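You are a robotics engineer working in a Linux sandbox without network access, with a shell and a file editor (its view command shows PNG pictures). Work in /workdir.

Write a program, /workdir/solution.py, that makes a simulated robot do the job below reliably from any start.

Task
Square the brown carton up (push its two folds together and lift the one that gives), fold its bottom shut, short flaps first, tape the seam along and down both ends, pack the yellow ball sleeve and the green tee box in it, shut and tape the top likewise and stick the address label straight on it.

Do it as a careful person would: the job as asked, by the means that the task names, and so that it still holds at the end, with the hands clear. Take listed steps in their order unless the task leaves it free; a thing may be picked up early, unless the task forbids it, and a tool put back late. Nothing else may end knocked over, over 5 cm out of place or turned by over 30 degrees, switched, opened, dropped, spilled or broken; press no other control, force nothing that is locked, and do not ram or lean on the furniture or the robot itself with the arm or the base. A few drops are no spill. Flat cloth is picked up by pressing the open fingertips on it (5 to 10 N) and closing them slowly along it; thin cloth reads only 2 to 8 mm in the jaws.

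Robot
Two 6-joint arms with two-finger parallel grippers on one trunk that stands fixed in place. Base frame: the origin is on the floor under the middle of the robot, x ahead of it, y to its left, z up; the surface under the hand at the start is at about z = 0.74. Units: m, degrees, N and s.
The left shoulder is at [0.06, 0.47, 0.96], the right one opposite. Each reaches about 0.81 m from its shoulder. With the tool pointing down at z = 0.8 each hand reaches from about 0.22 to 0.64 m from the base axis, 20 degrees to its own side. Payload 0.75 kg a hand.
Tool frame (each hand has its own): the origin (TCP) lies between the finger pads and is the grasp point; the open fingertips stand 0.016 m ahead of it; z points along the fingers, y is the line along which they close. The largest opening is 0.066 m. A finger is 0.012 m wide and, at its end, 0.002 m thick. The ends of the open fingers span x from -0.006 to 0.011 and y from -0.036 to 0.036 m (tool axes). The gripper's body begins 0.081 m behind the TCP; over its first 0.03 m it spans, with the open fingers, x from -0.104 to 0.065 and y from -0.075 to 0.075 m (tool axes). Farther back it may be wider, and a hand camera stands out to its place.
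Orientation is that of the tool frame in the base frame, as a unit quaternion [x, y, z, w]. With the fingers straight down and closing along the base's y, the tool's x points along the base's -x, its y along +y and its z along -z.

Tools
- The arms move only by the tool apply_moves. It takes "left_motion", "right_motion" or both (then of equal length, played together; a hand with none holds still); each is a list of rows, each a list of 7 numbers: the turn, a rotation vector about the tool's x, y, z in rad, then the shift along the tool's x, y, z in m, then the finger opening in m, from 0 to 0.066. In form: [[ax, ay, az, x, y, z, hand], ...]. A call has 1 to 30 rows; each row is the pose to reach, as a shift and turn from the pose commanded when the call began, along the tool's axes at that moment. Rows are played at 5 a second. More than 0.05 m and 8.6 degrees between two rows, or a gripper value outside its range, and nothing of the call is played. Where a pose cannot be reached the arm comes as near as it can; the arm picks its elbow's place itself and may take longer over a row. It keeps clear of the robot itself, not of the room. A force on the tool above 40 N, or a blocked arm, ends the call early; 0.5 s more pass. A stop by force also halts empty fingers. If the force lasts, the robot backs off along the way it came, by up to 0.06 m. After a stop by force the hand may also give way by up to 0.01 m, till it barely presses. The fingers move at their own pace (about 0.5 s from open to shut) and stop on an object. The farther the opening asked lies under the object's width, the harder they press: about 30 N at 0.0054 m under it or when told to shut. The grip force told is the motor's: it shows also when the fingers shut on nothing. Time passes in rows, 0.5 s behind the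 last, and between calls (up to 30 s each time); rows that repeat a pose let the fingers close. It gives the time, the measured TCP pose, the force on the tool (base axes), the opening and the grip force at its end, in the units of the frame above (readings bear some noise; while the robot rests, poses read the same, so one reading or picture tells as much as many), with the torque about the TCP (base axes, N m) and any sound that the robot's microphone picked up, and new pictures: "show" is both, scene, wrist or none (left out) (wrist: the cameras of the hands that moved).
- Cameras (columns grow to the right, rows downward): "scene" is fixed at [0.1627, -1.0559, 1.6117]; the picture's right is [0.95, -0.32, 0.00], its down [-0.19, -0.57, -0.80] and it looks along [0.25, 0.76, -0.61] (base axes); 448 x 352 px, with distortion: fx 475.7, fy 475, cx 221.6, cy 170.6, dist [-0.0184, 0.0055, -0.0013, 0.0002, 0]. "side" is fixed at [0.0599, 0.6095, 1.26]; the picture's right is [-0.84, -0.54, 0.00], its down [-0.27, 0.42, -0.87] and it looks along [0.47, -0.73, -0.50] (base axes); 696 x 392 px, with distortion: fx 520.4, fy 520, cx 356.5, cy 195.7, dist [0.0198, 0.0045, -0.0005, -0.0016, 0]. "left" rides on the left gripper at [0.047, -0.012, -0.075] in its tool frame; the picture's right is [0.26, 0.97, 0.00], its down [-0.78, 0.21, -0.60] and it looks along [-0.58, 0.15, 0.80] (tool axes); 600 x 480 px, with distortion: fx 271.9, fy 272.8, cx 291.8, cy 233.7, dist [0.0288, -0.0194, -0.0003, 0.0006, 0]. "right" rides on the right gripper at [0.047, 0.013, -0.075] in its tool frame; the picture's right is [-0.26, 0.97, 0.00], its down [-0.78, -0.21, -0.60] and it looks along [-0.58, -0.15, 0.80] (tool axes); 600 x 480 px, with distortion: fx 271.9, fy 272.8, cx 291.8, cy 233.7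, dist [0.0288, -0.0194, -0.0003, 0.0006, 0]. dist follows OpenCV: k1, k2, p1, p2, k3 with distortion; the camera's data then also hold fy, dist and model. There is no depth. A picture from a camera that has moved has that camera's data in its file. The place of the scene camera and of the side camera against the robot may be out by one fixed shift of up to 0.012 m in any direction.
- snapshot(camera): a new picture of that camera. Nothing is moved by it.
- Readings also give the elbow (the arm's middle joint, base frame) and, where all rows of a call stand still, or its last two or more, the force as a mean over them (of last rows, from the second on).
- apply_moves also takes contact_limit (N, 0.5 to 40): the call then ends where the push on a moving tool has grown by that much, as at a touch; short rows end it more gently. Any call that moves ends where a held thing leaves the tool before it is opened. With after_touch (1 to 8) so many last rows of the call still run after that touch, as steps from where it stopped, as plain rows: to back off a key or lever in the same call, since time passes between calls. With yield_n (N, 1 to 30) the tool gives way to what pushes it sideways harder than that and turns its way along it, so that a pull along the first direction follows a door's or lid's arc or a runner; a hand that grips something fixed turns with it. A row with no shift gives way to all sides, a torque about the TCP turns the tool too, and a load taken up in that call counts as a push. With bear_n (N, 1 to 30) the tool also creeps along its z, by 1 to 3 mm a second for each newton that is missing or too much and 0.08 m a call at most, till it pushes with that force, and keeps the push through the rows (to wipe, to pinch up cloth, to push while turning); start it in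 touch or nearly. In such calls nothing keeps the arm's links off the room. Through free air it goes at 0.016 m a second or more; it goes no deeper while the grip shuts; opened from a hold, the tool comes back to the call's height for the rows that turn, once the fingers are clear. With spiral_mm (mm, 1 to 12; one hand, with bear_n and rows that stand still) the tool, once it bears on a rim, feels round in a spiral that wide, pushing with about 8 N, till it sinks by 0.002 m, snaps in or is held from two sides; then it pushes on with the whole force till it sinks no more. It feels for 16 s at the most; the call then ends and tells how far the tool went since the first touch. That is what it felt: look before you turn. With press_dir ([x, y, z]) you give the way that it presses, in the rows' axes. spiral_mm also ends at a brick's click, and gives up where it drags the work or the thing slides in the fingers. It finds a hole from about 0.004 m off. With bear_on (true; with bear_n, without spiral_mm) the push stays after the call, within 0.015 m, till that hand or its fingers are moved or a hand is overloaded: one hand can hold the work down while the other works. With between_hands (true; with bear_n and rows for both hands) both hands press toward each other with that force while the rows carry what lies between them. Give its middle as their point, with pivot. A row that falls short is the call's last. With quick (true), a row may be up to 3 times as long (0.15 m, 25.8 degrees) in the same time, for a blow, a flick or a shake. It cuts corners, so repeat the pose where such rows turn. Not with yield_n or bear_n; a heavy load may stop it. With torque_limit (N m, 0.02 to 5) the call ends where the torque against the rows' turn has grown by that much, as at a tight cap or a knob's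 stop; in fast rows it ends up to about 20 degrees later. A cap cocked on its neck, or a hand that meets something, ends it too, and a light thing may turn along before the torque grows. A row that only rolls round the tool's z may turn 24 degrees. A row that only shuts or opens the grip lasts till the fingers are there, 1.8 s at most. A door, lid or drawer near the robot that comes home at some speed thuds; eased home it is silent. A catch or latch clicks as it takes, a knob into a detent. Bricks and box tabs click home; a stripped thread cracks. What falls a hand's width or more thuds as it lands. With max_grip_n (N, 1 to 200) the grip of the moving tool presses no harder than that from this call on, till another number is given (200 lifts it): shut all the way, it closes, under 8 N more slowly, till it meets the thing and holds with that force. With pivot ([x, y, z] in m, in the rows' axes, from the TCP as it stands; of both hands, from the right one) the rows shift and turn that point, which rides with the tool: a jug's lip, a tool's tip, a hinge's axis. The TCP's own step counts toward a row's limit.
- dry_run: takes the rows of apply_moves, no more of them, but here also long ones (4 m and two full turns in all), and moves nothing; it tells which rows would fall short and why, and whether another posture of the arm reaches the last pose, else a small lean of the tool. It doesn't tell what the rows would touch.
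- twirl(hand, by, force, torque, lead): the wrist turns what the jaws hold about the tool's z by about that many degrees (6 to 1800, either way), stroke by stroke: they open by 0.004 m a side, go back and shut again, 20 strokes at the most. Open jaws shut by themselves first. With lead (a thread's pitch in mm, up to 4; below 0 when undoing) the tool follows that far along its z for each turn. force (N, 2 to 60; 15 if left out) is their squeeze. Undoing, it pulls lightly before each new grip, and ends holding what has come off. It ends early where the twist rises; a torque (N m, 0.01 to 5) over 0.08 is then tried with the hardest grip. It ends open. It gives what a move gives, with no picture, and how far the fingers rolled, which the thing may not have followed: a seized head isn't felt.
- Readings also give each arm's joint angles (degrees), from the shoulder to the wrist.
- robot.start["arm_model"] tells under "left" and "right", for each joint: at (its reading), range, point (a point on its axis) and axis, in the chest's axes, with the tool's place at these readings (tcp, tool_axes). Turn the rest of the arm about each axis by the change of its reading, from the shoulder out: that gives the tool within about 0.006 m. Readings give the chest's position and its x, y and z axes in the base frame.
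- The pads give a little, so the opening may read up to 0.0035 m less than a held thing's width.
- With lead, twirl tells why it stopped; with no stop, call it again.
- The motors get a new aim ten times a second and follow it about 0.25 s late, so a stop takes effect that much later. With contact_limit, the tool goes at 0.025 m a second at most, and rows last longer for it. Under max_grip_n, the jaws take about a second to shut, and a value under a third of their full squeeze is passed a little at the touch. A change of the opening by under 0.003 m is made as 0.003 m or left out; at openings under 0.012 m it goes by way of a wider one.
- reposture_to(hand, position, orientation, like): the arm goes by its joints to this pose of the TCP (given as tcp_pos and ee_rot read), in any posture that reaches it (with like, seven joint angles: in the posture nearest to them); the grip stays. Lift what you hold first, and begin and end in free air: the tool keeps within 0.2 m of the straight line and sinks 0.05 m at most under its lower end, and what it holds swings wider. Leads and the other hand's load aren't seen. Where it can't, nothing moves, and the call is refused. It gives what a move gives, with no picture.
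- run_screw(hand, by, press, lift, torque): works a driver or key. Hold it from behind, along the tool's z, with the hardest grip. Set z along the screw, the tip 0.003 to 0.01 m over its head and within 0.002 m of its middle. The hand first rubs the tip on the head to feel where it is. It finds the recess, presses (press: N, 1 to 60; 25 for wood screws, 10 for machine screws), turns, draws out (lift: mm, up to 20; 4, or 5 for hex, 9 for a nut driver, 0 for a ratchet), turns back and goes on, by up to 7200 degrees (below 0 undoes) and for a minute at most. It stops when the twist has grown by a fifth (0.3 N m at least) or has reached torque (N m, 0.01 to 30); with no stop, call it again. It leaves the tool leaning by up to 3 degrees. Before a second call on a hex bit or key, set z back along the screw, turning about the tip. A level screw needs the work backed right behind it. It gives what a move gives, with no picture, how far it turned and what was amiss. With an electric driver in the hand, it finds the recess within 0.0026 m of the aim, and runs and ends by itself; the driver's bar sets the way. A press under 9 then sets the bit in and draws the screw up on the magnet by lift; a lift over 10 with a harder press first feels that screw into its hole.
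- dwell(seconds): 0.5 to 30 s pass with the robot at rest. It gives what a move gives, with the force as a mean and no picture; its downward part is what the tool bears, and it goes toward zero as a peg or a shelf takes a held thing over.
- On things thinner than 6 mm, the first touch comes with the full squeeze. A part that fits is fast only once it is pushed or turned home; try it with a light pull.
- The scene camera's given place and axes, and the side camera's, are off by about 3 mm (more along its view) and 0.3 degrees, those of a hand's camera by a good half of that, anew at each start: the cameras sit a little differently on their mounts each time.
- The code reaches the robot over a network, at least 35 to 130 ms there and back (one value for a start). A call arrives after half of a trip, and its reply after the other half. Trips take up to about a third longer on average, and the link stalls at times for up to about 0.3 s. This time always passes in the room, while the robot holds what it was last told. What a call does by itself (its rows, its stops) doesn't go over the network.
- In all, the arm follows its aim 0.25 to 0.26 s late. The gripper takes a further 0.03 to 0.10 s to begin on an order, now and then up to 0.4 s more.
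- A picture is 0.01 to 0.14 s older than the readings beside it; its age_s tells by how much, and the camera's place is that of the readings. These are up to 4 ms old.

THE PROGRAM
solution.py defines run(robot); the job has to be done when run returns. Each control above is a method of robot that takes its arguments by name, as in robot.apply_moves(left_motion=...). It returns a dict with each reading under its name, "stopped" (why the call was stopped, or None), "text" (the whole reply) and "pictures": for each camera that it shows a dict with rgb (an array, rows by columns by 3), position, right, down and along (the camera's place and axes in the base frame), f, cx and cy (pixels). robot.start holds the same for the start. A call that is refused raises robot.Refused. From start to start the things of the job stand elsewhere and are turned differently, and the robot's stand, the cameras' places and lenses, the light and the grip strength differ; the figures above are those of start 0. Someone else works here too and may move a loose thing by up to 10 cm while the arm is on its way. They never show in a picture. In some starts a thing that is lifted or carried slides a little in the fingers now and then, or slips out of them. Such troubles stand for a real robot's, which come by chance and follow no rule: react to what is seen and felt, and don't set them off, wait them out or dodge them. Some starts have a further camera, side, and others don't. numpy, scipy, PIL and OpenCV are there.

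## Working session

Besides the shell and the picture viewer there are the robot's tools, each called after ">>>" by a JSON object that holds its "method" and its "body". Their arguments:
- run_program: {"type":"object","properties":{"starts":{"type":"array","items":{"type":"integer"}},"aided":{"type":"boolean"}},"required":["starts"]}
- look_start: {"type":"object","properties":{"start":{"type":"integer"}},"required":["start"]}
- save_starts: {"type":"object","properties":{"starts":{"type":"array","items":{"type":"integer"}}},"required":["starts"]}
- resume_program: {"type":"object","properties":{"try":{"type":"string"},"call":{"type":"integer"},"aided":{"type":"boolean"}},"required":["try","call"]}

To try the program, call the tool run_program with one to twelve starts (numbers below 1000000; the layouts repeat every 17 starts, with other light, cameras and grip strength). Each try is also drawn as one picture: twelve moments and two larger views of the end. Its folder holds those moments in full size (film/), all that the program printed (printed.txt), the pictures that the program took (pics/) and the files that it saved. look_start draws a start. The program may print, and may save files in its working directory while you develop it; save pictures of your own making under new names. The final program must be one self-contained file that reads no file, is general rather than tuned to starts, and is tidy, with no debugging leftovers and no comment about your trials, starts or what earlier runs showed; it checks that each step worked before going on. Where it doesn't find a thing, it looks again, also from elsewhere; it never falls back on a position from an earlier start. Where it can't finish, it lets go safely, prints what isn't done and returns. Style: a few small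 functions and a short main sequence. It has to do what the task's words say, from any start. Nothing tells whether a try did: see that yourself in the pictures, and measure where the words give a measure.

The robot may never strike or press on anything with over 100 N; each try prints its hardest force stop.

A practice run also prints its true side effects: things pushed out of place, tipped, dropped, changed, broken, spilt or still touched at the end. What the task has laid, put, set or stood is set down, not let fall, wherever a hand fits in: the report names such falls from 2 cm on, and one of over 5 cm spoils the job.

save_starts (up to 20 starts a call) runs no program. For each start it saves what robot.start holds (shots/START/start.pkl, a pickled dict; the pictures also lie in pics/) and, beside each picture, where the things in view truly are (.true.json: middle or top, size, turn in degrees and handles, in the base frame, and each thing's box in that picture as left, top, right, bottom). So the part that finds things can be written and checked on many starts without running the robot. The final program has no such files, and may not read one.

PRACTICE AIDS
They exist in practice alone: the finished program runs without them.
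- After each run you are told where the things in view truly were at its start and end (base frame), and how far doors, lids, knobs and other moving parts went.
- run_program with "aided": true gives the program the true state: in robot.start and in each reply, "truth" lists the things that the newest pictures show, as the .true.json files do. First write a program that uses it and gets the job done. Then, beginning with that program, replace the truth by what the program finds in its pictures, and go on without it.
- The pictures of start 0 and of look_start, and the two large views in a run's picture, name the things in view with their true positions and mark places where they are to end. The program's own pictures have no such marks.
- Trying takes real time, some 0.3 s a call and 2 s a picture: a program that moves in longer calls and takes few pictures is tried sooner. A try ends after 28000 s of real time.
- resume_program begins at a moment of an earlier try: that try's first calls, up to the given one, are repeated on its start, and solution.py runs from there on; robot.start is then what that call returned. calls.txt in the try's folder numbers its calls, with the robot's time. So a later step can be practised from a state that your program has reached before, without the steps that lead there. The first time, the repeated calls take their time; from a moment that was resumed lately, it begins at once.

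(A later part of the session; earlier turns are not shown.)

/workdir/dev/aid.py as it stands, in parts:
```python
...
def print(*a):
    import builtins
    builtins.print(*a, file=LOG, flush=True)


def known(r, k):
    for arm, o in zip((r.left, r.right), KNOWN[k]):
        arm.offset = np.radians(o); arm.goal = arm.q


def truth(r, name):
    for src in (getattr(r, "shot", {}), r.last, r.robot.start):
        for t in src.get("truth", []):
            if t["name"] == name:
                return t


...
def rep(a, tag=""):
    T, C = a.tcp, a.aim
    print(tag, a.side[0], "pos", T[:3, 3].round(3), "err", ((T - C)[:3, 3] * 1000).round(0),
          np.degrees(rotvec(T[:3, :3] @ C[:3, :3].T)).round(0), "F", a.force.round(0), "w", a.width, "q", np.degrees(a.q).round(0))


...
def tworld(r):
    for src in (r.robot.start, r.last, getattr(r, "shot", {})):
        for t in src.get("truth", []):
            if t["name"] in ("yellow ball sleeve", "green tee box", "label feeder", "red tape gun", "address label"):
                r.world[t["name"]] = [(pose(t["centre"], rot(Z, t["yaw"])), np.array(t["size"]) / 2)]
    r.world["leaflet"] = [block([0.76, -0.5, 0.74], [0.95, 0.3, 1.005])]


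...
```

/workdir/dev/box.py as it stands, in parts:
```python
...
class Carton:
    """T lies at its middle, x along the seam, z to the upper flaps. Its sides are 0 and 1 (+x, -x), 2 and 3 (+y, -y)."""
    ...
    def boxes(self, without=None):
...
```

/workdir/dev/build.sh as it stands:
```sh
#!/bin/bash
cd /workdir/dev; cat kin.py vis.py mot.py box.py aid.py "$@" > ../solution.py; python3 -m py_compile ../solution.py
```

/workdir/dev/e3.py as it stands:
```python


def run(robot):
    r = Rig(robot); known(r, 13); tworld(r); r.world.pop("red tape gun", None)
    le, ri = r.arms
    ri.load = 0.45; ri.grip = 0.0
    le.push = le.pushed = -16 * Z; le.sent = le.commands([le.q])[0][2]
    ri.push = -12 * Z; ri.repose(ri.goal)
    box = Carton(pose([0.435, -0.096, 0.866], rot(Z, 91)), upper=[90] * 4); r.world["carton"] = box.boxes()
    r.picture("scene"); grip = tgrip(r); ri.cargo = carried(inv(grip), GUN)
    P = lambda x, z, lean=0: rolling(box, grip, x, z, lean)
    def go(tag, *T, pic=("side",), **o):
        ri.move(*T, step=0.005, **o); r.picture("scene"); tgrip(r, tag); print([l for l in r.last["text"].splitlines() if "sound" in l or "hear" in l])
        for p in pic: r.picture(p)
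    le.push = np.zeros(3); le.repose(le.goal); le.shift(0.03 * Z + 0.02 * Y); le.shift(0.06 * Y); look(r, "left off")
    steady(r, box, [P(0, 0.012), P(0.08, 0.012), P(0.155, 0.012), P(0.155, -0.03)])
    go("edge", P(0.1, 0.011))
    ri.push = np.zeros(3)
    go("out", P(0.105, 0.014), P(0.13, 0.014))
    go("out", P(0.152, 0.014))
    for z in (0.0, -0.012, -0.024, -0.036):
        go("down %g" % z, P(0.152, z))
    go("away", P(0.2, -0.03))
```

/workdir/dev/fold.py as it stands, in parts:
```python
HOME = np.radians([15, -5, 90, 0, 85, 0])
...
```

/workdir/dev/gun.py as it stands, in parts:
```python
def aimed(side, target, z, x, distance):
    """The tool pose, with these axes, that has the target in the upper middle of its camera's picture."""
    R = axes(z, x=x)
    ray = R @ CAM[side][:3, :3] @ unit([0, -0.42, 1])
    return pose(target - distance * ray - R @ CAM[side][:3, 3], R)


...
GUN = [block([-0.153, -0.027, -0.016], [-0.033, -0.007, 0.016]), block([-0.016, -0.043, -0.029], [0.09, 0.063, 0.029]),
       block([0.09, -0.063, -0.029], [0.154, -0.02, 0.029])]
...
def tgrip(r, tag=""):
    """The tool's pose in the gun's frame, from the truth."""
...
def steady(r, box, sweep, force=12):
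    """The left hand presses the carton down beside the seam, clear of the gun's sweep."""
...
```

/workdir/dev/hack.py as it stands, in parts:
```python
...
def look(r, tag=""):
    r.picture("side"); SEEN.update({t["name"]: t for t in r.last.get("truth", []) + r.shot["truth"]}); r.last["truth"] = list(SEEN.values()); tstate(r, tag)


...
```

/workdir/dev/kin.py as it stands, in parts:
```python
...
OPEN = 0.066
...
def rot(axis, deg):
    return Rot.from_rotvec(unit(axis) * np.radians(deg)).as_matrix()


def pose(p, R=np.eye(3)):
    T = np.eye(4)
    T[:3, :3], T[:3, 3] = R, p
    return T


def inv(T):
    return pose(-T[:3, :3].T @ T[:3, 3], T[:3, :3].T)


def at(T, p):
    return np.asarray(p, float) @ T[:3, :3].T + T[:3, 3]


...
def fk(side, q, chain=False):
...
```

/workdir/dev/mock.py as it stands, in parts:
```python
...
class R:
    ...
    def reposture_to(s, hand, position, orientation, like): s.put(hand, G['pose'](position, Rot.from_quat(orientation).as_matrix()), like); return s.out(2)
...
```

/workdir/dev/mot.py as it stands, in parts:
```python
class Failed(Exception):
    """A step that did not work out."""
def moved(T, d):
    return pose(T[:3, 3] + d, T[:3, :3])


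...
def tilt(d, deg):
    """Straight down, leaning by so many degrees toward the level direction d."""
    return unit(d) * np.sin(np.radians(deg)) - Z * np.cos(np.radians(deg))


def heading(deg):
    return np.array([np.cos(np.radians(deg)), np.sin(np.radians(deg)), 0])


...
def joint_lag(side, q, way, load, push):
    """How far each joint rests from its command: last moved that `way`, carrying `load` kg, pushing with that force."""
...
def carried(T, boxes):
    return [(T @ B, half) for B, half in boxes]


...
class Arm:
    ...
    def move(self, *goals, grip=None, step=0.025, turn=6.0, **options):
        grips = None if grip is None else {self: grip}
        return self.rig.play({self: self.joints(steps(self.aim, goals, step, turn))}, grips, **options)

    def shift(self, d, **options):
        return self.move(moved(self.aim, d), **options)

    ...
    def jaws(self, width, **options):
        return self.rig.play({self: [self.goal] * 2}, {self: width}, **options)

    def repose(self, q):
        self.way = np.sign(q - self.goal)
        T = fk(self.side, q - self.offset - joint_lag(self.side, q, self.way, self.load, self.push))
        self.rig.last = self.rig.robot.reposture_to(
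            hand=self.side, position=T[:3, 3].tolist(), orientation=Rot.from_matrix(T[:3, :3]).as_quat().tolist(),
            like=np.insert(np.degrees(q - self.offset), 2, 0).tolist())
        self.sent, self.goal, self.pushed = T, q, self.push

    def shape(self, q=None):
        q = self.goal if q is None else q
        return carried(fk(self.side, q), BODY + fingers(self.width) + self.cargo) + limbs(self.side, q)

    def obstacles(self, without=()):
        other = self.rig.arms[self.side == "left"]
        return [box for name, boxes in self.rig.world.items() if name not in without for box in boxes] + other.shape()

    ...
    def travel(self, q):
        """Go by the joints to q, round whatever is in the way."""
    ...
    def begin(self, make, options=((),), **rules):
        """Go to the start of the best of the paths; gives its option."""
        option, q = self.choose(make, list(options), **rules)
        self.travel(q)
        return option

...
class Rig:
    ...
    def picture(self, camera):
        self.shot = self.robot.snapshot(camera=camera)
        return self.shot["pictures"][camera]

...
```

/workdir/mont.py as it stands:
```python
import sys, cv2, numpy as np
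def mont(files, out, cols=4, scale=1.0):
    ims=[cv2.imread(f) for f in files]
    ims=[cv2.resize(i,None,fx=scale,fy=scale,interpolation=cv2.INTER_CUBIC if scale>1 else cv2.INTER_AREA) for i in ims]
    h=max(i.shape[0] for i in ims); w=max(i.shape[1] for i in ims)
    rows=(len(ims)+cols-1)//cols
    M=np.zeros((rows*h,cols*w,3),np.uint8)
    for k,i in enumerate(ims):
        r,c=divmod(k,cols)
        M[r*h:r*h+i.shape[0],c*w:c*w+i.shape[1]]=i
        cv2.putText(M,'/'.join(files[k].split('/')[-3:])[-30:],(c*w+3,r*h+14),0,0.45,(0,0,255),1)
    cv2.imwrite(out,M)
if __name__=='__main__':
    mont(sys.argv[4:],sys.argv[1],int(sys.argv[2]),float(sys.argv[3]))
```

```bash
cd /workdir/dev; python3 - <<'E'
s=open('e3.py').read()
i=s.index("    steady(")
s=s[:i]+'''    steady(r, box, [P(0, 0.012), P(0.08, 0.012, -20), P(0.155, 0.012, -20), P(0.155, -0.02, -20)])
    go("edge", P(0.1, 0.011, -20))
    ri.push = np.zeros(3)
    go("out", P(0.105, 0.014, -20), P(0.13, 0.014, -20))
    go("out", P(0.152, 0.014, -20))
    for z in (0.0, -0.012, -0.022):
        go("down %g" % z, P(0.152, z, -20))
    go("tip", P(0.152, -0.012, -27))
    go("away", P(0.18, -0.012, -27))
'''
open('e3.py','w').write(s)
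E
./build.sh hack.py fold.py gun.py e3.py; python3 mock.py ../runs/046_start13;  grep choose /tmp/mock/log.txt
```

```text
MOCK ok 20 calls 36 s
choose left [  0.08 220.    45.     0.  ] cost 0.73 room 13 [  60.   19.   95.  -20.   23. -154.]
```

>>> {"method": "resume_program", "body": {"try": "runs/046_start13", "call": 317, "aided": true}}

```text
start 13: the program ran to its end; ended at 481 s after 37 calls; force stops 0; side effects: mail carton front bottom is still touched; mail gun is still touched; picture: runs/047_start13/film.png
truly, at the start (base frame, m): brown carton middle [0.48, -0.225, 0.742], turned -90.0 degrees; yellow ball sleeve middle [0.494, 0.112, 0.763], turned -171.0 degrees; brown carton inside top [0.435, -0.225, 0.818], turned -90.0 degrees; green tee box middle [0.455, -0.009, 0.755], turned 73.0 degrees; address label middle [0.601, 0.03, 0.815], turned -90.0 degrees; brown carton back bottom flap middle [0.391, -0.375, 0.751], turned to 0.0 degrees (shut 90.0, open 0.0); brown carton front bottom flap middle [0.391, -0.225, 0.742], turned to 0.0 degrees (shut 90.0, open 0.0); brown carton left bottom flap middle [0.395, -0.195, 0.748], turned to 0.0 degrees (shut 90.0, open 0.0); brown carton right bottom flap middle [0.395, -0.405, 0.744], turned to -0.0 degrees (shut 90.0, open 0.0); brown carton back wall middle [0.48, -0.375, 0.751], turned to 178.0 degrees (shut 90.0, open 0.0); brown carton left wall middle [0.48, -0.195, 0.748], turned to 2.0 degrees (shut 90.0, open 0.0); brown carton right wall middle [0.48, -0.405, 0.744], turned to 2.0 degrees (shut 90.0, open 0.0); brown carton back top flap middle [0.569, -0.375, 0.751], turned to 0.0 degrees (shut 90.0, open 0.0); brown carton left top flap middle [0.565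, -0.195, 0.748], turned to 0.0 degrees (shut 90.0, open 0.0); brown carton front top flap middle [0.569, -0.225, 0.742], turned to 0.0 degrees (shut 90.0, open 0.0); brown carton right top flap middle [0.565, -0.405, 0.744], turned to -0.0 degrees (shut 90.0, open 0.0)
truly, at the end (base frame, m): brown carton middle [0.359, -0.097, 0.866], turned -89.0 degrees; yellow ball sleeve middle [0.479, 0.276, 0.763], turned -172.0 degrees; brown carton inside top [0.436, -0.096, 0.911], turned -89.0 degrees; green tee box middle [0.35, 0.292, 0.755], turned 73.0 degrees; address label middle [0.601, 0.03, 0.815], turned -90.0 degrees; brown carton left bottom flap middle [0.435, -0.027, 0.913], turned to 90.0 degrees (shut 90.0, open 0.0); red tape gun middle [0.434, -0.027, 1.013], turned 91.0 degrees; brown carton front bottom flap middle [0.397, -0.097, 0.917], turned to 90.3 degrees (shut 90.0, open 0.0); brown carton left wall middle [0.435, 0.011, 0.866], turned to 90.1 degrees (shut 90.0, open 0.0); brown carton back bottom flap middle [0.474, -0.095, 0.917], turned to 90.3 degrees (shut 90.0, open 0.0); brown carton left top flap middle [0.435, 0.01, 0.782], turned to 1.2 degrees (shut 90.0, open 0.0); brown carton right bottom flap middle [0.436, -0.165, 0.913], turned to 90.0 degrees (shut 90.0, open 0.0); brown carton front top flap middle [0.359, -0.097, 0.778], turned to 0.7 degrees (shut 90.0, open 0.0); brown carton back wall middle [0.513, -0.095, 0.867], turned to 89.9 degrees (shut 90.0, open 0.0); brown carton right wall middle [0.437, -0.203, 0.867], turned to 90.1 degrees (shut 90.0, open 0.0); brown carton back top flap middle [0.512, -0.095, 0.778], turned to 1.1 degrees (shut 90.0, open 0.0)
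truly, parts that move: brown carton back bottom flap turns from 90 (shut) to 0 (open) degrees: 0 at the start, 0 to 90.3 on the way, 90.3 at the end; brown carton front bottom flap turns from 90 (shut) to 0 (open) degrees: 0 at the start, 0 to 90.3 on the way, 90.3 at the end; brown carton left bottom flap turns from 90 (shut) to 0 (open) degrees: 0 at the start, 0 to 90 on the way, 90 at the end; brown carton right bottom flap turns from 90 (shut) to 0 (open) degrees: -0 at the start, -0 to 90.1 on the way, 90 at the end; brown carton back wall turns from 90 (shut) to 0 (open) degrees: 178 at the start, 89.9 to 178 on the way, 89.9 at the end; brown carton left wall turns from 90 (shut) to 0 (open) degrees: 2 at the start, 2 to 90.1 on the way, 90.1 at the end; brown carton right wall turns from 90 (shut) to 0 (open) degrees: 2 at the start, 2 to 90.1 on the way, 90.1 at the end; brown carton back top flap turns from 90 (shut) to 0 (open) degrees: 0 at the start, 0 to 1.1 on the way, 1.1 at the end
```

```bash
cd /workdir; cat > sc.py <<'E'
import glob, cv2, numpy as np, sys
d=sorted(glob.glob('/workdir/runs/*'))[-1]; cam=sys.argv[1]; n=int(sys.argv[2])
r0,r1,c0,c1=map(int,sys.argv[3].split(','))
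fs=sorted(glob.glob(d+f'/pics/*{cam}.png'))[-n:]; k=400/(c1-c0)
ims=[cv2.resize(cv2.imread(f)[r0:r1,c0:c1],None,fx=k,fy=k,interpolation=cv2.INTER_CUBIC) for f in fs]
while len(ims)%4: ims.append(ims[0]*0)
cv2.imwrite('/workdir/v/a.png',np.vstack([np.hstack(ims[i:i+4]) for i in range(0,len(ims),4)]))
if len(sys.argv)<5: print(''.join(l for l in open(d+'/log.txt') if not l.startswith(('[]','travel'))))
E
python3 sc.py side 8 110,300,200,420
```

```text
 roller [ 439. -116.  931.] grip [-63. -19.  -5.] z [ 0.61  0.01 -0.79] F [-0. -0.  3.] M [ 0.25 -0.11  0.06] w 0.0218 err [-0.  0.  0.] [0.359, -0.097, 0.866]
left off t=457 walls 90.1 90.1 | bot LRFB   90   90   90   90 | top    1    -    1    - [0.359, -0.097, 0.866] -89.0 90
choose left [  0.08 220.    45.     0.  ] cost 0.93 room 11 [  60.   19.   95.  -20.   23. -154.]
 l pos [ 0.367 -0.009  0.93 ] err [-1. -0. -2.] [ 0.  0. -0.] F [ 0. -1. 12.] w 0.0 q [  60.   22.   97.  -25.   18. -148.]
edge roller [425.  17. 925.] grip [-61. -20.  -4.] z [ 0.61  0.04 -0.79] F [-0.  2.  1.] M [ 0.29 -0.02 -0.11] w 0.0225 err [ -4.   4. -13.] [0.359, -0.097, 0.866]
['heard: rip, rip']
out roller [434.  32. 936.] grip [-62. -20.  -4.] z [ 0.61  0.   -0.79] F [-3. -6. -6.] M [ 0.06 -0.07  0.07] w 0.0218 err [0. 0. 2.] [0.359, -0.097, 0.866]
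out roller [434.  54. 935.] grip [-62. -19.  -4.] z [ 0.61  0.   -0.79] F [-2. -5. -6.] M [ 0.04 -0.11  0.07] w 0.0218 err [ 0. -0.  2.] [0.359, -0.097, 0.866]
down 0 roller [434.  53. 919.] grip [-62. -20.  -4.] z [ 0.61  0.01 -0.79] F [ 0.  1. -2.] M [-0.1   0.06 -0.08] w 0.0218 err [ 0. -0.  0.] [0.359, -0.097, 0.866]
down -0.012 roller [434.  53. 908.] grip [-62. -20.  -4.] z [ 0.61  0.   -0.79] F [-1.  0. -2.] M [-0.09  0.08 -0.1 ] w 0.0218 err [ 1. -1.  1.] [0.359, -0.097, 0.866]
down -0.022 roller [437.  54. 900.] grip [-62. -19.  -4.] z [ 0.61 -0.   -0.79] F [-0.  0. -1.] M [-0.03  0.12 -0.1 ] w 0.0218 err [ 1. -0.  3.] [0.359, -0.097, 0.866]
['heard: snap']
tip roller [431.  56. 908.] grip [-61. -20.  -5.] z [ 0.61  0.01 -0.79] F [ 4.  7. -2.] M [-0.06  0.06 -0.11] w 0.0218 err [ 0.  2. -1.] [0.359, -0.097, 0.866]
away roller [431.  81. 908.] grip [-62. -19.  -5.] z [ 0.6  0.  -0.8] F [-2. -6. -6.] M [-0.03 -0.06  0.08] w 0.0218 err [ 1. -0.  1.] [0.359, -0.097, 0.866]
```

View /workdir/v/a.png

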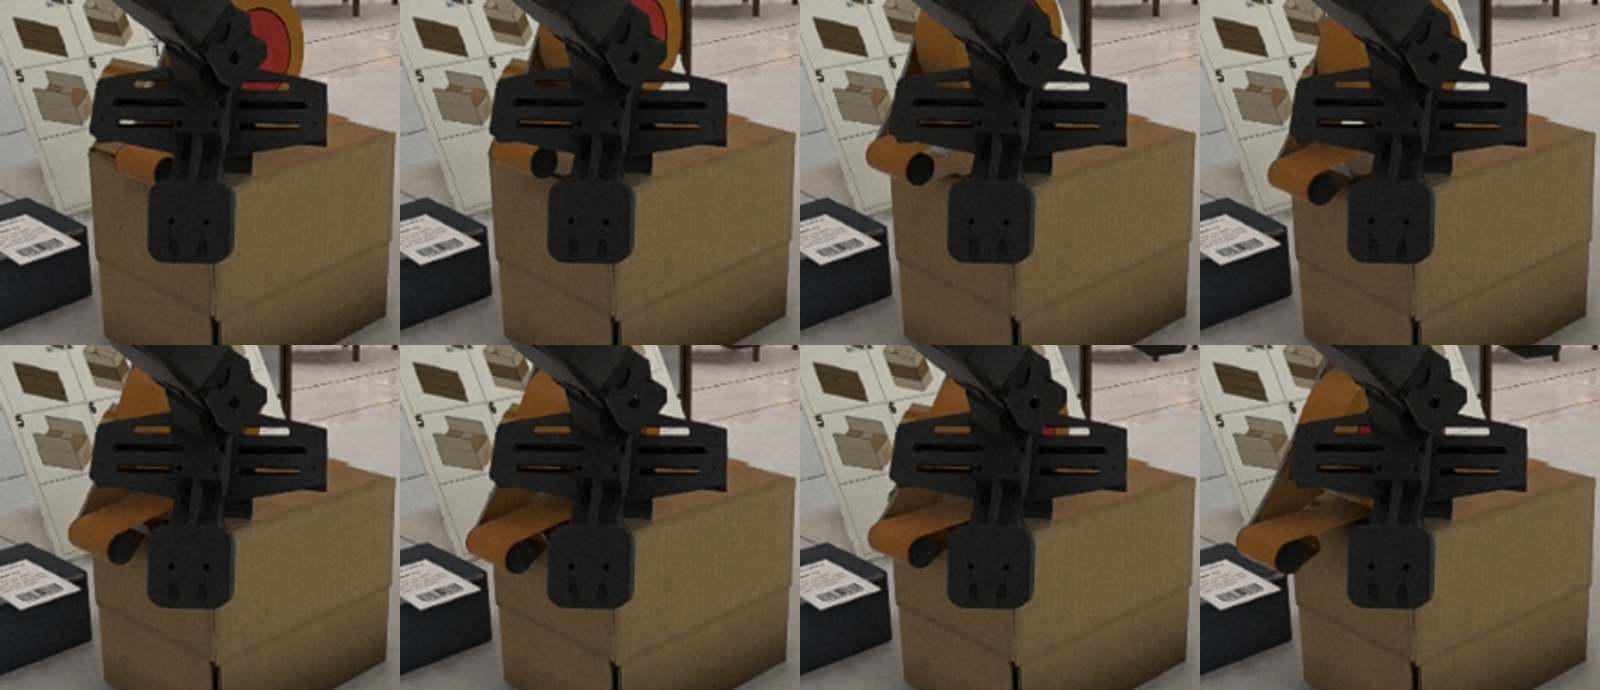

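```bash
cd /workdir; tail -1 runs/047_start13/calls.txt
cd dev; cat >> gun.py <<'E'


def put_gun(r, G, grip):
    arm = r.right
    r.world.pop("gun", None)
    arm.begin(lambda: [moved(G @ grip, 0.1 * Z), G @ grip])
    arm.move(moved(G @ grip, 0.012 * Z)); r.picture("scene"); print(truth(r, "red tape gun"))
    arm.load = 0.0
    arm.move(moved(G @ grip, 0.002 * Z), step=0.003); rep(arm)
    arm.jaws(0.045); arm.cargo = []
    arm.shift(0.08 * Z); r.picture("scene"); print(truth(r, "red tape gun"))
    r.world["gun"] = carried(G, GUN)


def peek(arm, target, zs, distance=0.16):
    make = lambda z, k: [aimed(arm.side, target, zs[z], k * Z + 0.01 * X, distance)]
    arm.begin(make, product(range(len(zs)), (1, -1)))
    return arm.look()
E
cat > e3.py <<'E'


def run(robot):
    r = Rig(robot); known(r, 13); tworld(r); r.world.pop("red tape gun", None)
    le, ri = r.arms
    ri.load = 0.45; ri.grip = 0.0
    le.repose(le.goal); ri.repose(ri.goal)
    box = Carton(pose([0.435, -0.096, 0.866], rot(Z, 91)), upper=[90] * 4); r.world["carton"] = box.boxes()
    r.picture("scene"); grip = tgrip(r); ri.cargo = carried(inv(grip), GUN)
    le.shift(0.03 * Z + 0.02 * Y); le.shift(0.06 * Y - 0.03 * X); le.jaws(OPEN); le.travel(HOME)
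    ri.shift(0.05 * Z); r.picture("side")
    put_gun(r, pose([0.524, -0.626, 0.769], rot(Z, 10)), grip)
    r.picture("side"); r.picture("scene")
    for arm, s in ((le, 1), (ri, -1)):
        t = at(box.T, [s * 0.11, 0, 0.045])
        peek(arm, t, [tilt(heading(-s * 90 + s * h), 70) for h in (20, 30)])
        peek(arm, t, [tilt(heading(-s * 90 + s * h), 60) for h in (60, 70)])
        arm.travel(HOME)
E
./build.sh hack.py fold.py gun.py e3.py; python3 mock.py ../runs/047_start13;  grep choose /tmp/mock/log.txt
```

```text
354 480.8 s snapshot
MOCK ok 30 calls 53 s
choose right [] cost 0.11 room 46 [-37.  14. 121.  55.  31. -91.]
choose left [ 1 -1] cost 0.03 room 65 [ 43.  14. 123. -33. -31.  22.]
choose left [1 1] cost 0.08 room 65 [ 70.  20. 107. -84.  41. -67.]
choose right [ 1 -1] cost 0.06 room 65 [  8.   3. 141. -70. -51.  36.]
choose right [ 1 -1] cost 0.06 room 65 [ 49.  -8. 141.  70. -27. -52.]
```

>>> {"method": "resume_program", "body": {"try": "runs/047_start13", "call": 354, "aided": true}}

```text
start 13: the program crashed; ended at 496 s after 16 calls; force stops 0; side effects: mail gun is still touched; picture: runs/048_start13/film.png
truly, at the start (base frame, m): brown carton middle [0.48, -0.225, 0.742], turned -90.0 degrees; yellow ball sleeve middle [0.494, 0.112, 0.763], turned -171.0 degrees; brown carton inside top [0.435, -0.225, 0.818], turned -90.0 degrees; green tee box middle [0.455, -0.009, 0.755], turned 73.0 degrees; address label middle [0.601, 0.03, 0.815], turned -90.0 degrees; brown carton back bottom flap middle [0.391, -0.375, 0.751], turned to 0.0 degrees (shut 90.0, open 0.0); brown carton front bottom flap middle [0.391, -0.225, 0.742], turned to 0.0 degrees (shut 90.0, open 0.0); brown carton left bottom flap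 middle [0.395, -0.195, 0.748], turned to 0.0 degrees (shut 90.0, open 0.0); brown carton right bottom flap middle [0.395, -0.405, 0.744], turned to -0.0 degrees (shut 90.0, open 0.0); brown carton back wall middle [0.48, -0.375, 0.751], turned to 178.0 degrees (shut 90.0, open 0.0); brown carton left wall middle [0.48, -0.195, 0.748], turned to 2.0 degrees (shut 90.0, open 0.0); brown carton right wall middle [0.48, -0.405, 0.744], turned to 2.0 degrees (shut 90.0, open 0.0); brown carton back top flap middle [0.569, -0.375, 0.751], turned to 0.0 degrees (shut 90.0, open 0.0); brown carton left top flap middle [0.565, -0.195, 0.748], turned to 0.0 degrees (shut 90.0, open 0.0); brown carton front top flap middle [0.569, -0.225, 0.742], turned to 0.0 degrees (shut 90.0, open 0.0); brown carton right top flap middle [0.565, -0.405, 0.744], turned to -0.0 degrees (shut 90.0, open 0.0)
truly, at the end (base frame, m): brown carton middle [0.359, -0.097, 0.866], turned -89.0 degrees; yellow ball sleeve middle [0.479, 0.276, 0.763], turned -172.0 degrees; brown carton inside top [0.436, -0.096, 0.911], turned -89.0 degrees; green tee box middle [0.35, 0.292, 0.755], turned 73.0 degrees; address label middle [0.601, 0.03, 0.815], turned -90.0 degrees; red tape gun middle [0.619, -0.217, 1.161], turned 60.0 degrees; brown carton right bottom flap middle [0.437, -0.165, 0.913], turned to 90.0 degrees (shut 90.0, open 0.0); brown carton back bottom flap middle [0.475, -0.096, 0.917], turned to 90.3 degrees (shut 90.0, open 0.0); brown carton right wall middle [0.437, -0.203, 0.866], turned to 90.1 degrees (shut 90.0, open 0.0); brown carton back wall middle [0.513, -0.095, 0.866], turned to 89.9 degrees (shut 90.0, open 0.0); brown carton front bottom flap middle [0.397, -0.097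, 0.917], turned to 90.3 degrees (shut 90.0, open 0.0); brown carton left bottom flap middle [0.435, -0.027, 0.913], turned to 90.0 degrees (shut 90.0, open 0.0); brown carton left wall middle [0.435, 0.011, 0.866], turned to 90.1 degrees (shut 90.0, open 0.0); brown carton right top flap middle [0.437, -0.203, 0.782], turned to 0.0 degrees (shut 90.0, open 0.0)
truly, parts that move: brown carton back bottom flap turns from 90 (shut) to 0 (open) degrees: 0 at the start, 0 to 90.3 on the way, 90.3 at the end; brown carton front bottom flap turns from 90 (shut) to 0 (open) degrees: 0 at the start, 0 to 90.3 on the way, 90.3 at the end; brown carton left bottom flap turns from 90 (shut) to 0 (open) degrees: 0 at the start, 0 to 90 on the way, 90 at the end; brown carton right bottom flap turns from 90 (shut) to 0 (open) degrees: -0 at the start, -0 to 90.1 on the way, 90 at the end; brown carton back wall turns from 90 (shut) to 0 (open) degrees: 178 at the start, 89.9 to 178 on the way, 89.9 at the end; brown carton left wall turns from 90 (shut) to 0 (open) degrees: 2 at the start, 2 to 90.1 on the way, 90.1 at the end; brown carton right wall turns from 90 (shut) to 0 (open) degrees: 2 at the start, 2 to 90.1 on the way, 90.1 at the end; brown carton back top flap turns from 90 (shut) to 0 (open) degrees: 0 at the start, 0 to 1.1 on the way, 1.1 at the end
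Traceback (most recent call last):
  File "solution.py", line 1059, in run
    put_gun(r, pose([0.524, -0.626, 0.769], rot(Z, 10)), grip)
    ~~~~~~~^^^^^^^^^^^^^^^^^^^^^^^^^^^^^^^^^^^^^^^^^^^^^^^^^^^
  File "solution.py", line 1035, in put_gun
    arm.begin(lambda: [moved(G @ grip, 0.1 * Z), G @ grip])
    ~~~~~~~~~^^^^^^^^^^^^^^^^^^^^^^^^^^^^^^^^^^^^^^^^^^^^^^
  File "solution.py", line 500, in begin
    self.travel(q)
    ~~~~~~~~~~~^^^
  File "solution.py", line 493, in travel
    self.repose(a + (b - a) * (k + 1) / n)
    ~~~~~~~~~~~^^^^^^^^^^^^^^^^^^^^^^^^^^^
  File "solution.py", line 430, in repose
    self.rig.last = self.rig.robot.reposture_to(
                    ~~~~~~~~~~~~~~~~~~~~~~~~~~~^
Refused: it found no way there; nothing moved
```

```bash
cd /workdir; d=runs/048_start13; grep -v -E "^(travel|choose)" $d/log.txt | cut -c1-200; python3 mont.py v/a.png 3 1.0 $(ls $d/pics/*.png | tail -6)
```

```text
 roller [431.  83. 909.] grip [-62. -20.  -5.] z [ 0.6   0.01 -0.8 ] F [ 0.  0. -5.] M [ 0.04 -0.03  0.03] w 0.0218 err [-0.  1.  1.] [0.359, -0.097, 0.866]
```

View /workdir/v/a.png

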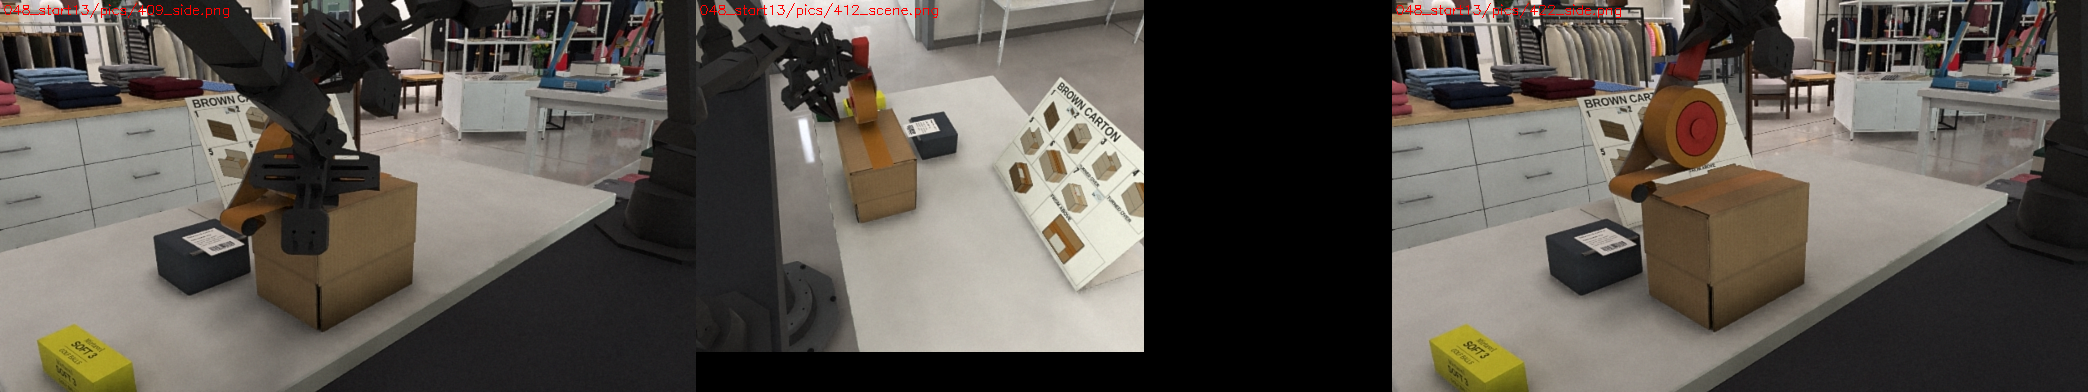

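```bash
cd /workdir/dev; python3 - <<'E'
s=open('mot.py').read()
s=s.replace('''    def repose(self, q):
        self.way = np.sign(q - self.goal)
        T = fk(self.side, q - self.offset - joint_lag(self.side, q, self.way, self.load, self.push))
        self.rig.last = self.rig.robot.reposture_to(
            hand=self.side, position=T[:3, 3].tolist(), orientation=Rot.from_matrix(T[:3, :3]).as_quat().tolist(),
            like=np.insert(np.degrees(q - self.offset), 2, 0).tolist())
        self.sent, self.goal, self.pushed = T, q, self.push
''','''    def repose(self, q):
        way = np.sign(q - self.goal)
        T = fk(self.side, q - self.offset - joint_lag(self.side, q, way, self.load, self.push))
        try:
            self.rig.last = self.rig.robot.reposture_to(
                hand=self.side, position=T[:3, 3].tolist(), orientation=Rot.from_matrix(T[:3, :3]).as_quat().tolist(),
                like=np.insert(np.degrees(q - self.offset), 2, 0).tolist())
            self.sent, self.goal, self.way, self.pushed = T, q, way, self.push
        except self.rig.robot.Refused:
            print("refused", np.degrees(self.goal).round(), np.degrees(q).round())
            if np.abs(q - self.goal).max() < 0.1:
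                raise Failed(f"the {self.side} arm finds no way")
            self.repose((self.goal + q) / 2)
            self.repose(q)
''')
open('mot.py','w').write(s)
E
./build.sh hack.py fold.py gun.py e3.py
```

```text
(no output)
```

>>> {"method": "resume_program", "body": {"try": "runs/047_start13", "call": 354, "aided": true}}

```text
start 13: the program ran to its end; ended at 530 s after 47 calls; force stops 0; side effects: none; picture: runs/049_start13/film.png
truly, at the start (base frame, m): brown carton middle [0.48, -0.225, 0.742], turned -90.0 degrees; yellow ball sleeve middle [0.494, 0.112, 0.763], turned -171.0 degrees; brown carton inside top [0.435, -0.225, 0.818], turned -90.0 degrees; green tee box middle [0.455, -0.009, 0.755], turned 73.0 degrees; address label middle [0.601, 0.03, 0.815], turned -90.0 degrees; brown carton back bottom flap middle [0.391, -0.375, 0.751], turned to 0.0 degrees (shut 90.0, open 0.0); brown carton front bottom flap middle [0.391, -0.225, 0.742], turned to 0.0 degrees (shut 90.0, open 0.0); brown carton left bottom flap middle [0.395, -0.195, 0.748], turned to 0.0 degrees (shut 90.0, open 0.0); brown carton right bottom flap middle [0.395, -0.405, 0.744], turned to -0.0 degrees (shut 90.0, open 0.0); brown carton back wall middle [0.48, -0.375, 0.751], turned to 178.0 degrees (shut 90.0, open 0.0); brown carton left wall middle [0.48, -0.195, 0.748], turned to 2.0 degrees (shut 90.0, open 0.0); brown carton right wall middle [0.48, -0.405, 0.744], turned to 2.0 degrees (shut 90.0, open 0.0); brown carton back top flap middle [0.569, -0.375, 0.751], turned to 0.0 degrees (shut 90.0, open 0.0); brown carton left top flap middle [0.565, -0.195, 0.748], turned to 0.0 degrees (shut 90.0, open 0.0); brown carton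 front top flap middle [0.569, -0.225, 0.742], turned to 0.0 degrees (shut 90.0, open 0.0); brown carton right top flap middle [0.565, -0.405, 0.744], turned to -0.0 degrees (shut 90.0, open 0.0)
truly, at the end (base frame, m): brown carton middle [0.359, -0.097, 0.866], turned -89.0 degrees; yellow ball sleeve middle [0.479, 0.276, 0.763], turned -172.0 degrees; brown carton inside top [0.436, -0.096, 0.911], turned -89.0 degrees; green tee box middle [0.35, 0.292, 0.755], turned 73.0 degrees; address label middle [0.601, 0.03, 0.815], turned -90.0 degrees; brown carton right bottom flap middle [0.437, -0.165, 0.913], turned to 90.0 degrees (shut 90.0, open 0.0); brown carton right wall middle [0.437, -0.203, 0.866], turned to 90.1 degrees (shut 90.0, open 0.0); brown carton front bottom flap middle [0.397, -0.097, 0.917], turned to 90.3 degrees (shut 90.0, open 0.0); brown carton back bottom flap middle [0.475, -0.096, 0.917], turned to 90.3 degrees (shut 90.0, open 0.0); brown carton right top flap middle [0.437, -0.203, 0.782], turned to 0.0 degrees (shut 90.0, open 0.0); brown carton back wall middle [0.513, -0.095, 0.866], turned to 89.9 degrees (shut 90.0, open 0.0); brown carton left bottom flap middle [0.435, -0.027, 0.913], turned to 90.0 degrees (shut 90.0, open 0.0); brown carton front top flap middle [0.359, -0.097, 0.778], turned to 0.6 degrees (shut 90.0, open 0.0); red tape gun middle [0.523, -0.629, 0.769], turned 11.0 degrees; brown carton back top flap middle [0.512, -0.095, 0.778], turned to 1.1 degrees (shut 90.0, open 0.0); brown carton left wall middle [0.435, 0.011, 0.866], turned to 90.1 degrees (shut 90.0, open 0.0)
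truly, parts that move: brown carton back bottom flap turns from 90 (shut) to 0 (open) degrees: 0 at the start, 0 to 90.3 on the way, 90.3 at the end; brown carton front bottom flap turns from 90 (shut) to 0 (open) degrees: 0 at the start, 0 to 90.3 on the way, 90.3 at the end; brown carton left bottom flap turns from 90 (shut) to 0 (open) degrees: 0 at the start, 0 to 90 on the way, 90 at the end; brown carton right bottom flap turns from 90 (shut) to 0 (open) degrees: -0 at the start, -0 to 90 on the way, 90 at the end; brown carton back wall turns from 90 (shut) to 0 (open) degrees: 178 at the start, 89.9 to 178 on the way, 89.9 at the end; brown carton left wall turns from 90 (shut) to 0 (open) degrees: 2 at the start, 2 to 90.1 on the way, 90.1 at the end; brown carton right wall turns from 90 (shut) to 0 (open) degrees: 2 at the start, 2 to 90.1 on the way, 90.1 at the end; brown carton back top flap turns from 90 (shut) to 0 (open) degrees: 0 at the start, 0 to 1.1 on the way, 1.1 at the end
```

```bash
cd /workdir; d=runs/049_start13; grep -v -E "^(choose)" $d/log.txt | cut -c1-200; python3 mont.py v/a.png 3 1.0 $(ls $d/pics/*.png | tail -6)
```

```text
 roller [431.  83. 909.] grip [-62. -20.  -5.] z [ 0.6   0.01 -0.8 ] F [ 0.  0. -5.] M [ 0.04 -0.03  0.03] w 0.0218 err [-0.  1.  1.] [0.359, -0.097, 0.866]
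travel left 6 [0.026 0.065]
travel right 6 [0.034 0.065]
refused [ 28.   5.  88. -65.  23. -27.] [  1.   5. 100. -90.  -1.  31.]
refused [  1.   5. 100. -90.  -1.  31.] [ -25.    4.  113. -114.  -25.   89.]
{'name': 'red tape gun', 'centre': [0.522, -0.628, 0.777], 'size': [0.307, 0.125, 0.058], 'yaw': 11.0, 'tilt': 2, 'foot_top_z': [0.744, 0.811], 'handles': [[0.433, -0.664, 0.779]]}
 r pos [ 0.466 -0.657  0.766] err [-1. -1. -0.] [-0.  0.  0.] F [-4.  3.  3.] w 0.0218 q [-36.  31. 119. -96. -26.  56.]
{'name': 'red tape gun', 'centre': [0.523, -0.629, 0.769], 'size': [0.307, 0.125, 0.058], 'yaw': 11.0, 'tilt': 0, 'foot_top_z': [0.74, 0.798], 'handles': [[0.434, -0.664, 0.769]]}
travel left 0 [0.065 0.041]
travel left 2 [0.041 0.007]
travel left 0 [0.007 0.065]
travel right 0 [0.044 0.044]
travel right 1 [0.044 0.023]
travel right 0 [0.023 0.065]
```

View /workdir/v/a.png

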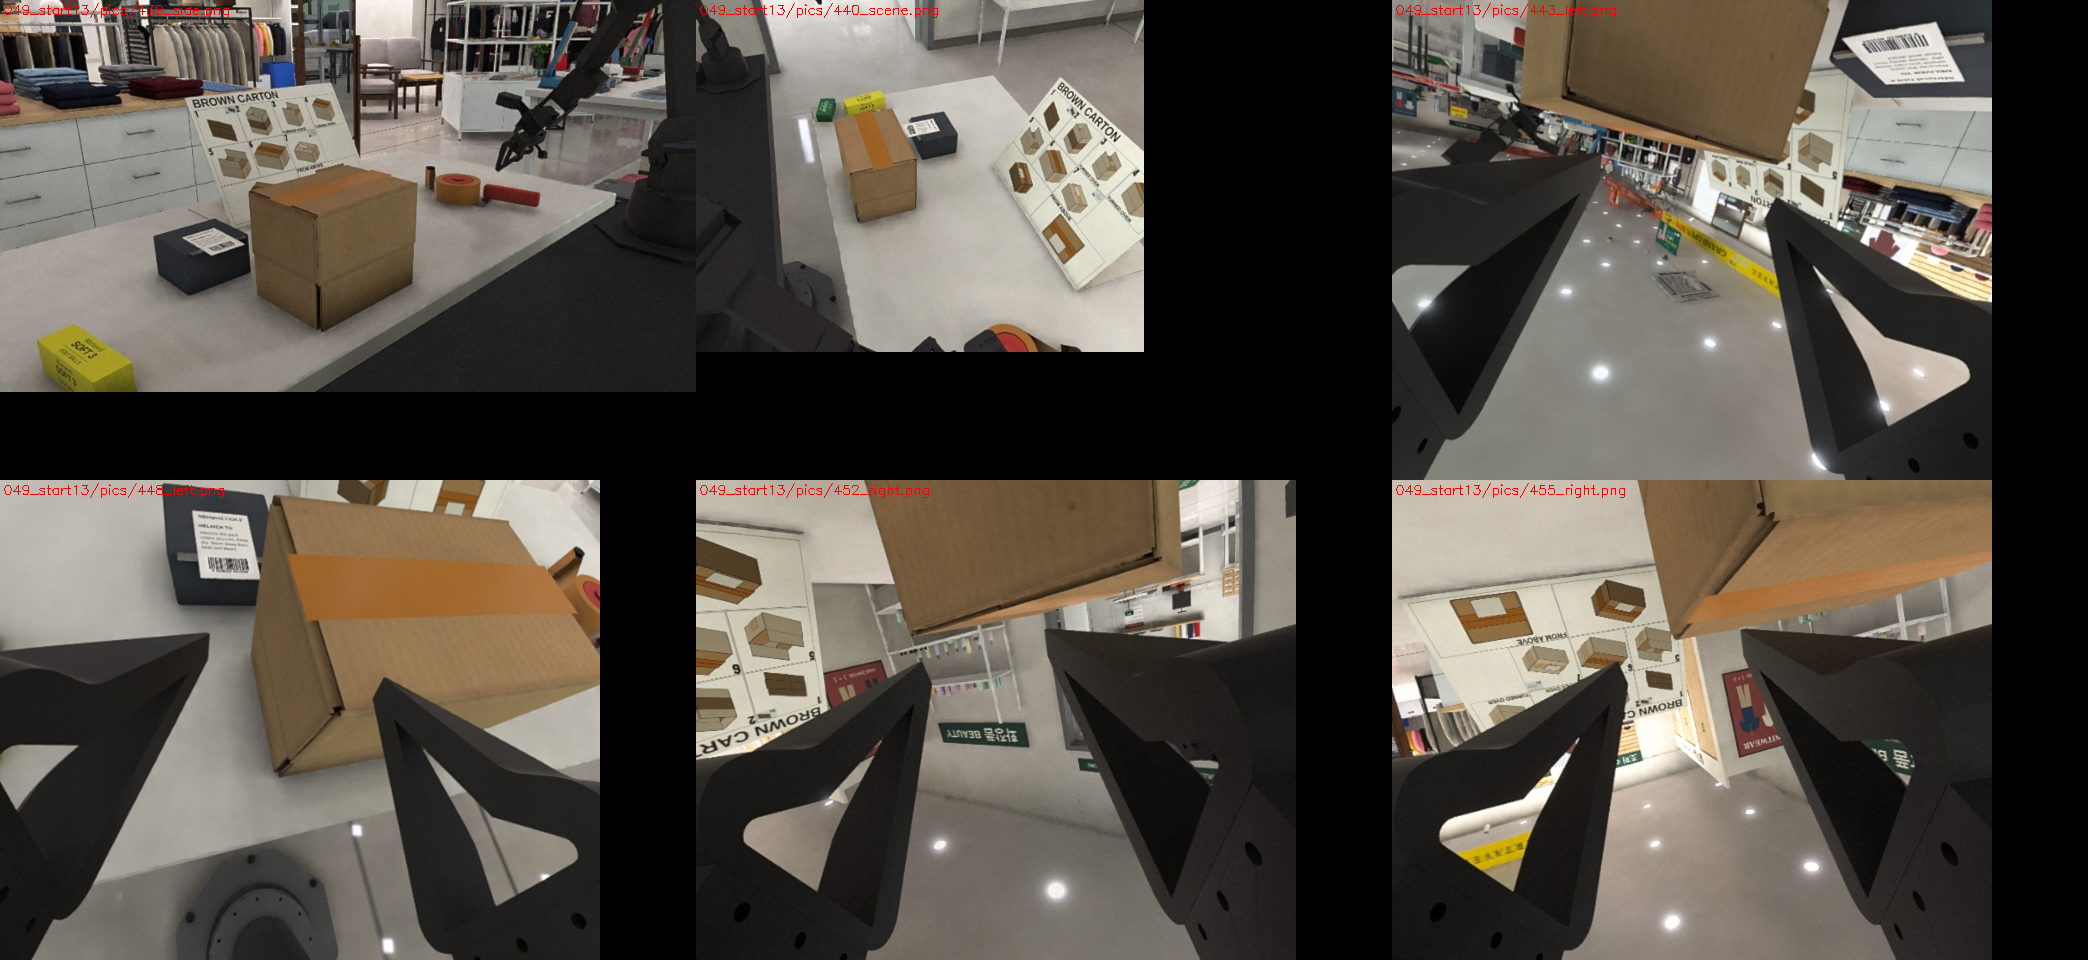

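```bash
cd /workdir; d=runs/049_start13; cat $d/pics/448_left.json | head -c 900; echo; python3 - <<'E'
import glob, cv2, numpy as np
d='/workdir/runs/049_start13/pics/'
a=cv2.imread(d+'448_left.png')[40:200,240:400]
b=cv2.imread(d+'455_right.png')[60:220,250:410]
c=cv2.imread(d+'439_side.png')[140:230,235:325]
e=cv2.imread(d+'439_side.png')[130:220,330:420]
f=cv2.imread(d+'440_scene.png')[135:205,150:220]
g=cv2.imread(d+'443_left.png')[70:230,190:350]
ims=[cv2.resize(i,(520,520),interpolation=cv2.INTER_CUBIC) for i in (a,b,c,e,f,g)]
cv2.imwrite('/workdir/v/a.png',np.vstack([np.hstack(ims[:3]),np.hstack(ims[3:])]))
E
```

```text
{"position": [0.3312, 0.0696, 1.0278], "right": [-0.2015, -0.9688, 0.1444], "down": [-0.9087, 0.13, -0.3966], "along": [0.3655, -0.2111, -0.9066], "f": 271.9, "cx": 291.8, "cy": 233.7, "fy": 272.8, "dist": [0.0288, -0.0194, -0.0003, 0.0006, 0], "model": "radial", "age_s": 0.079}
```

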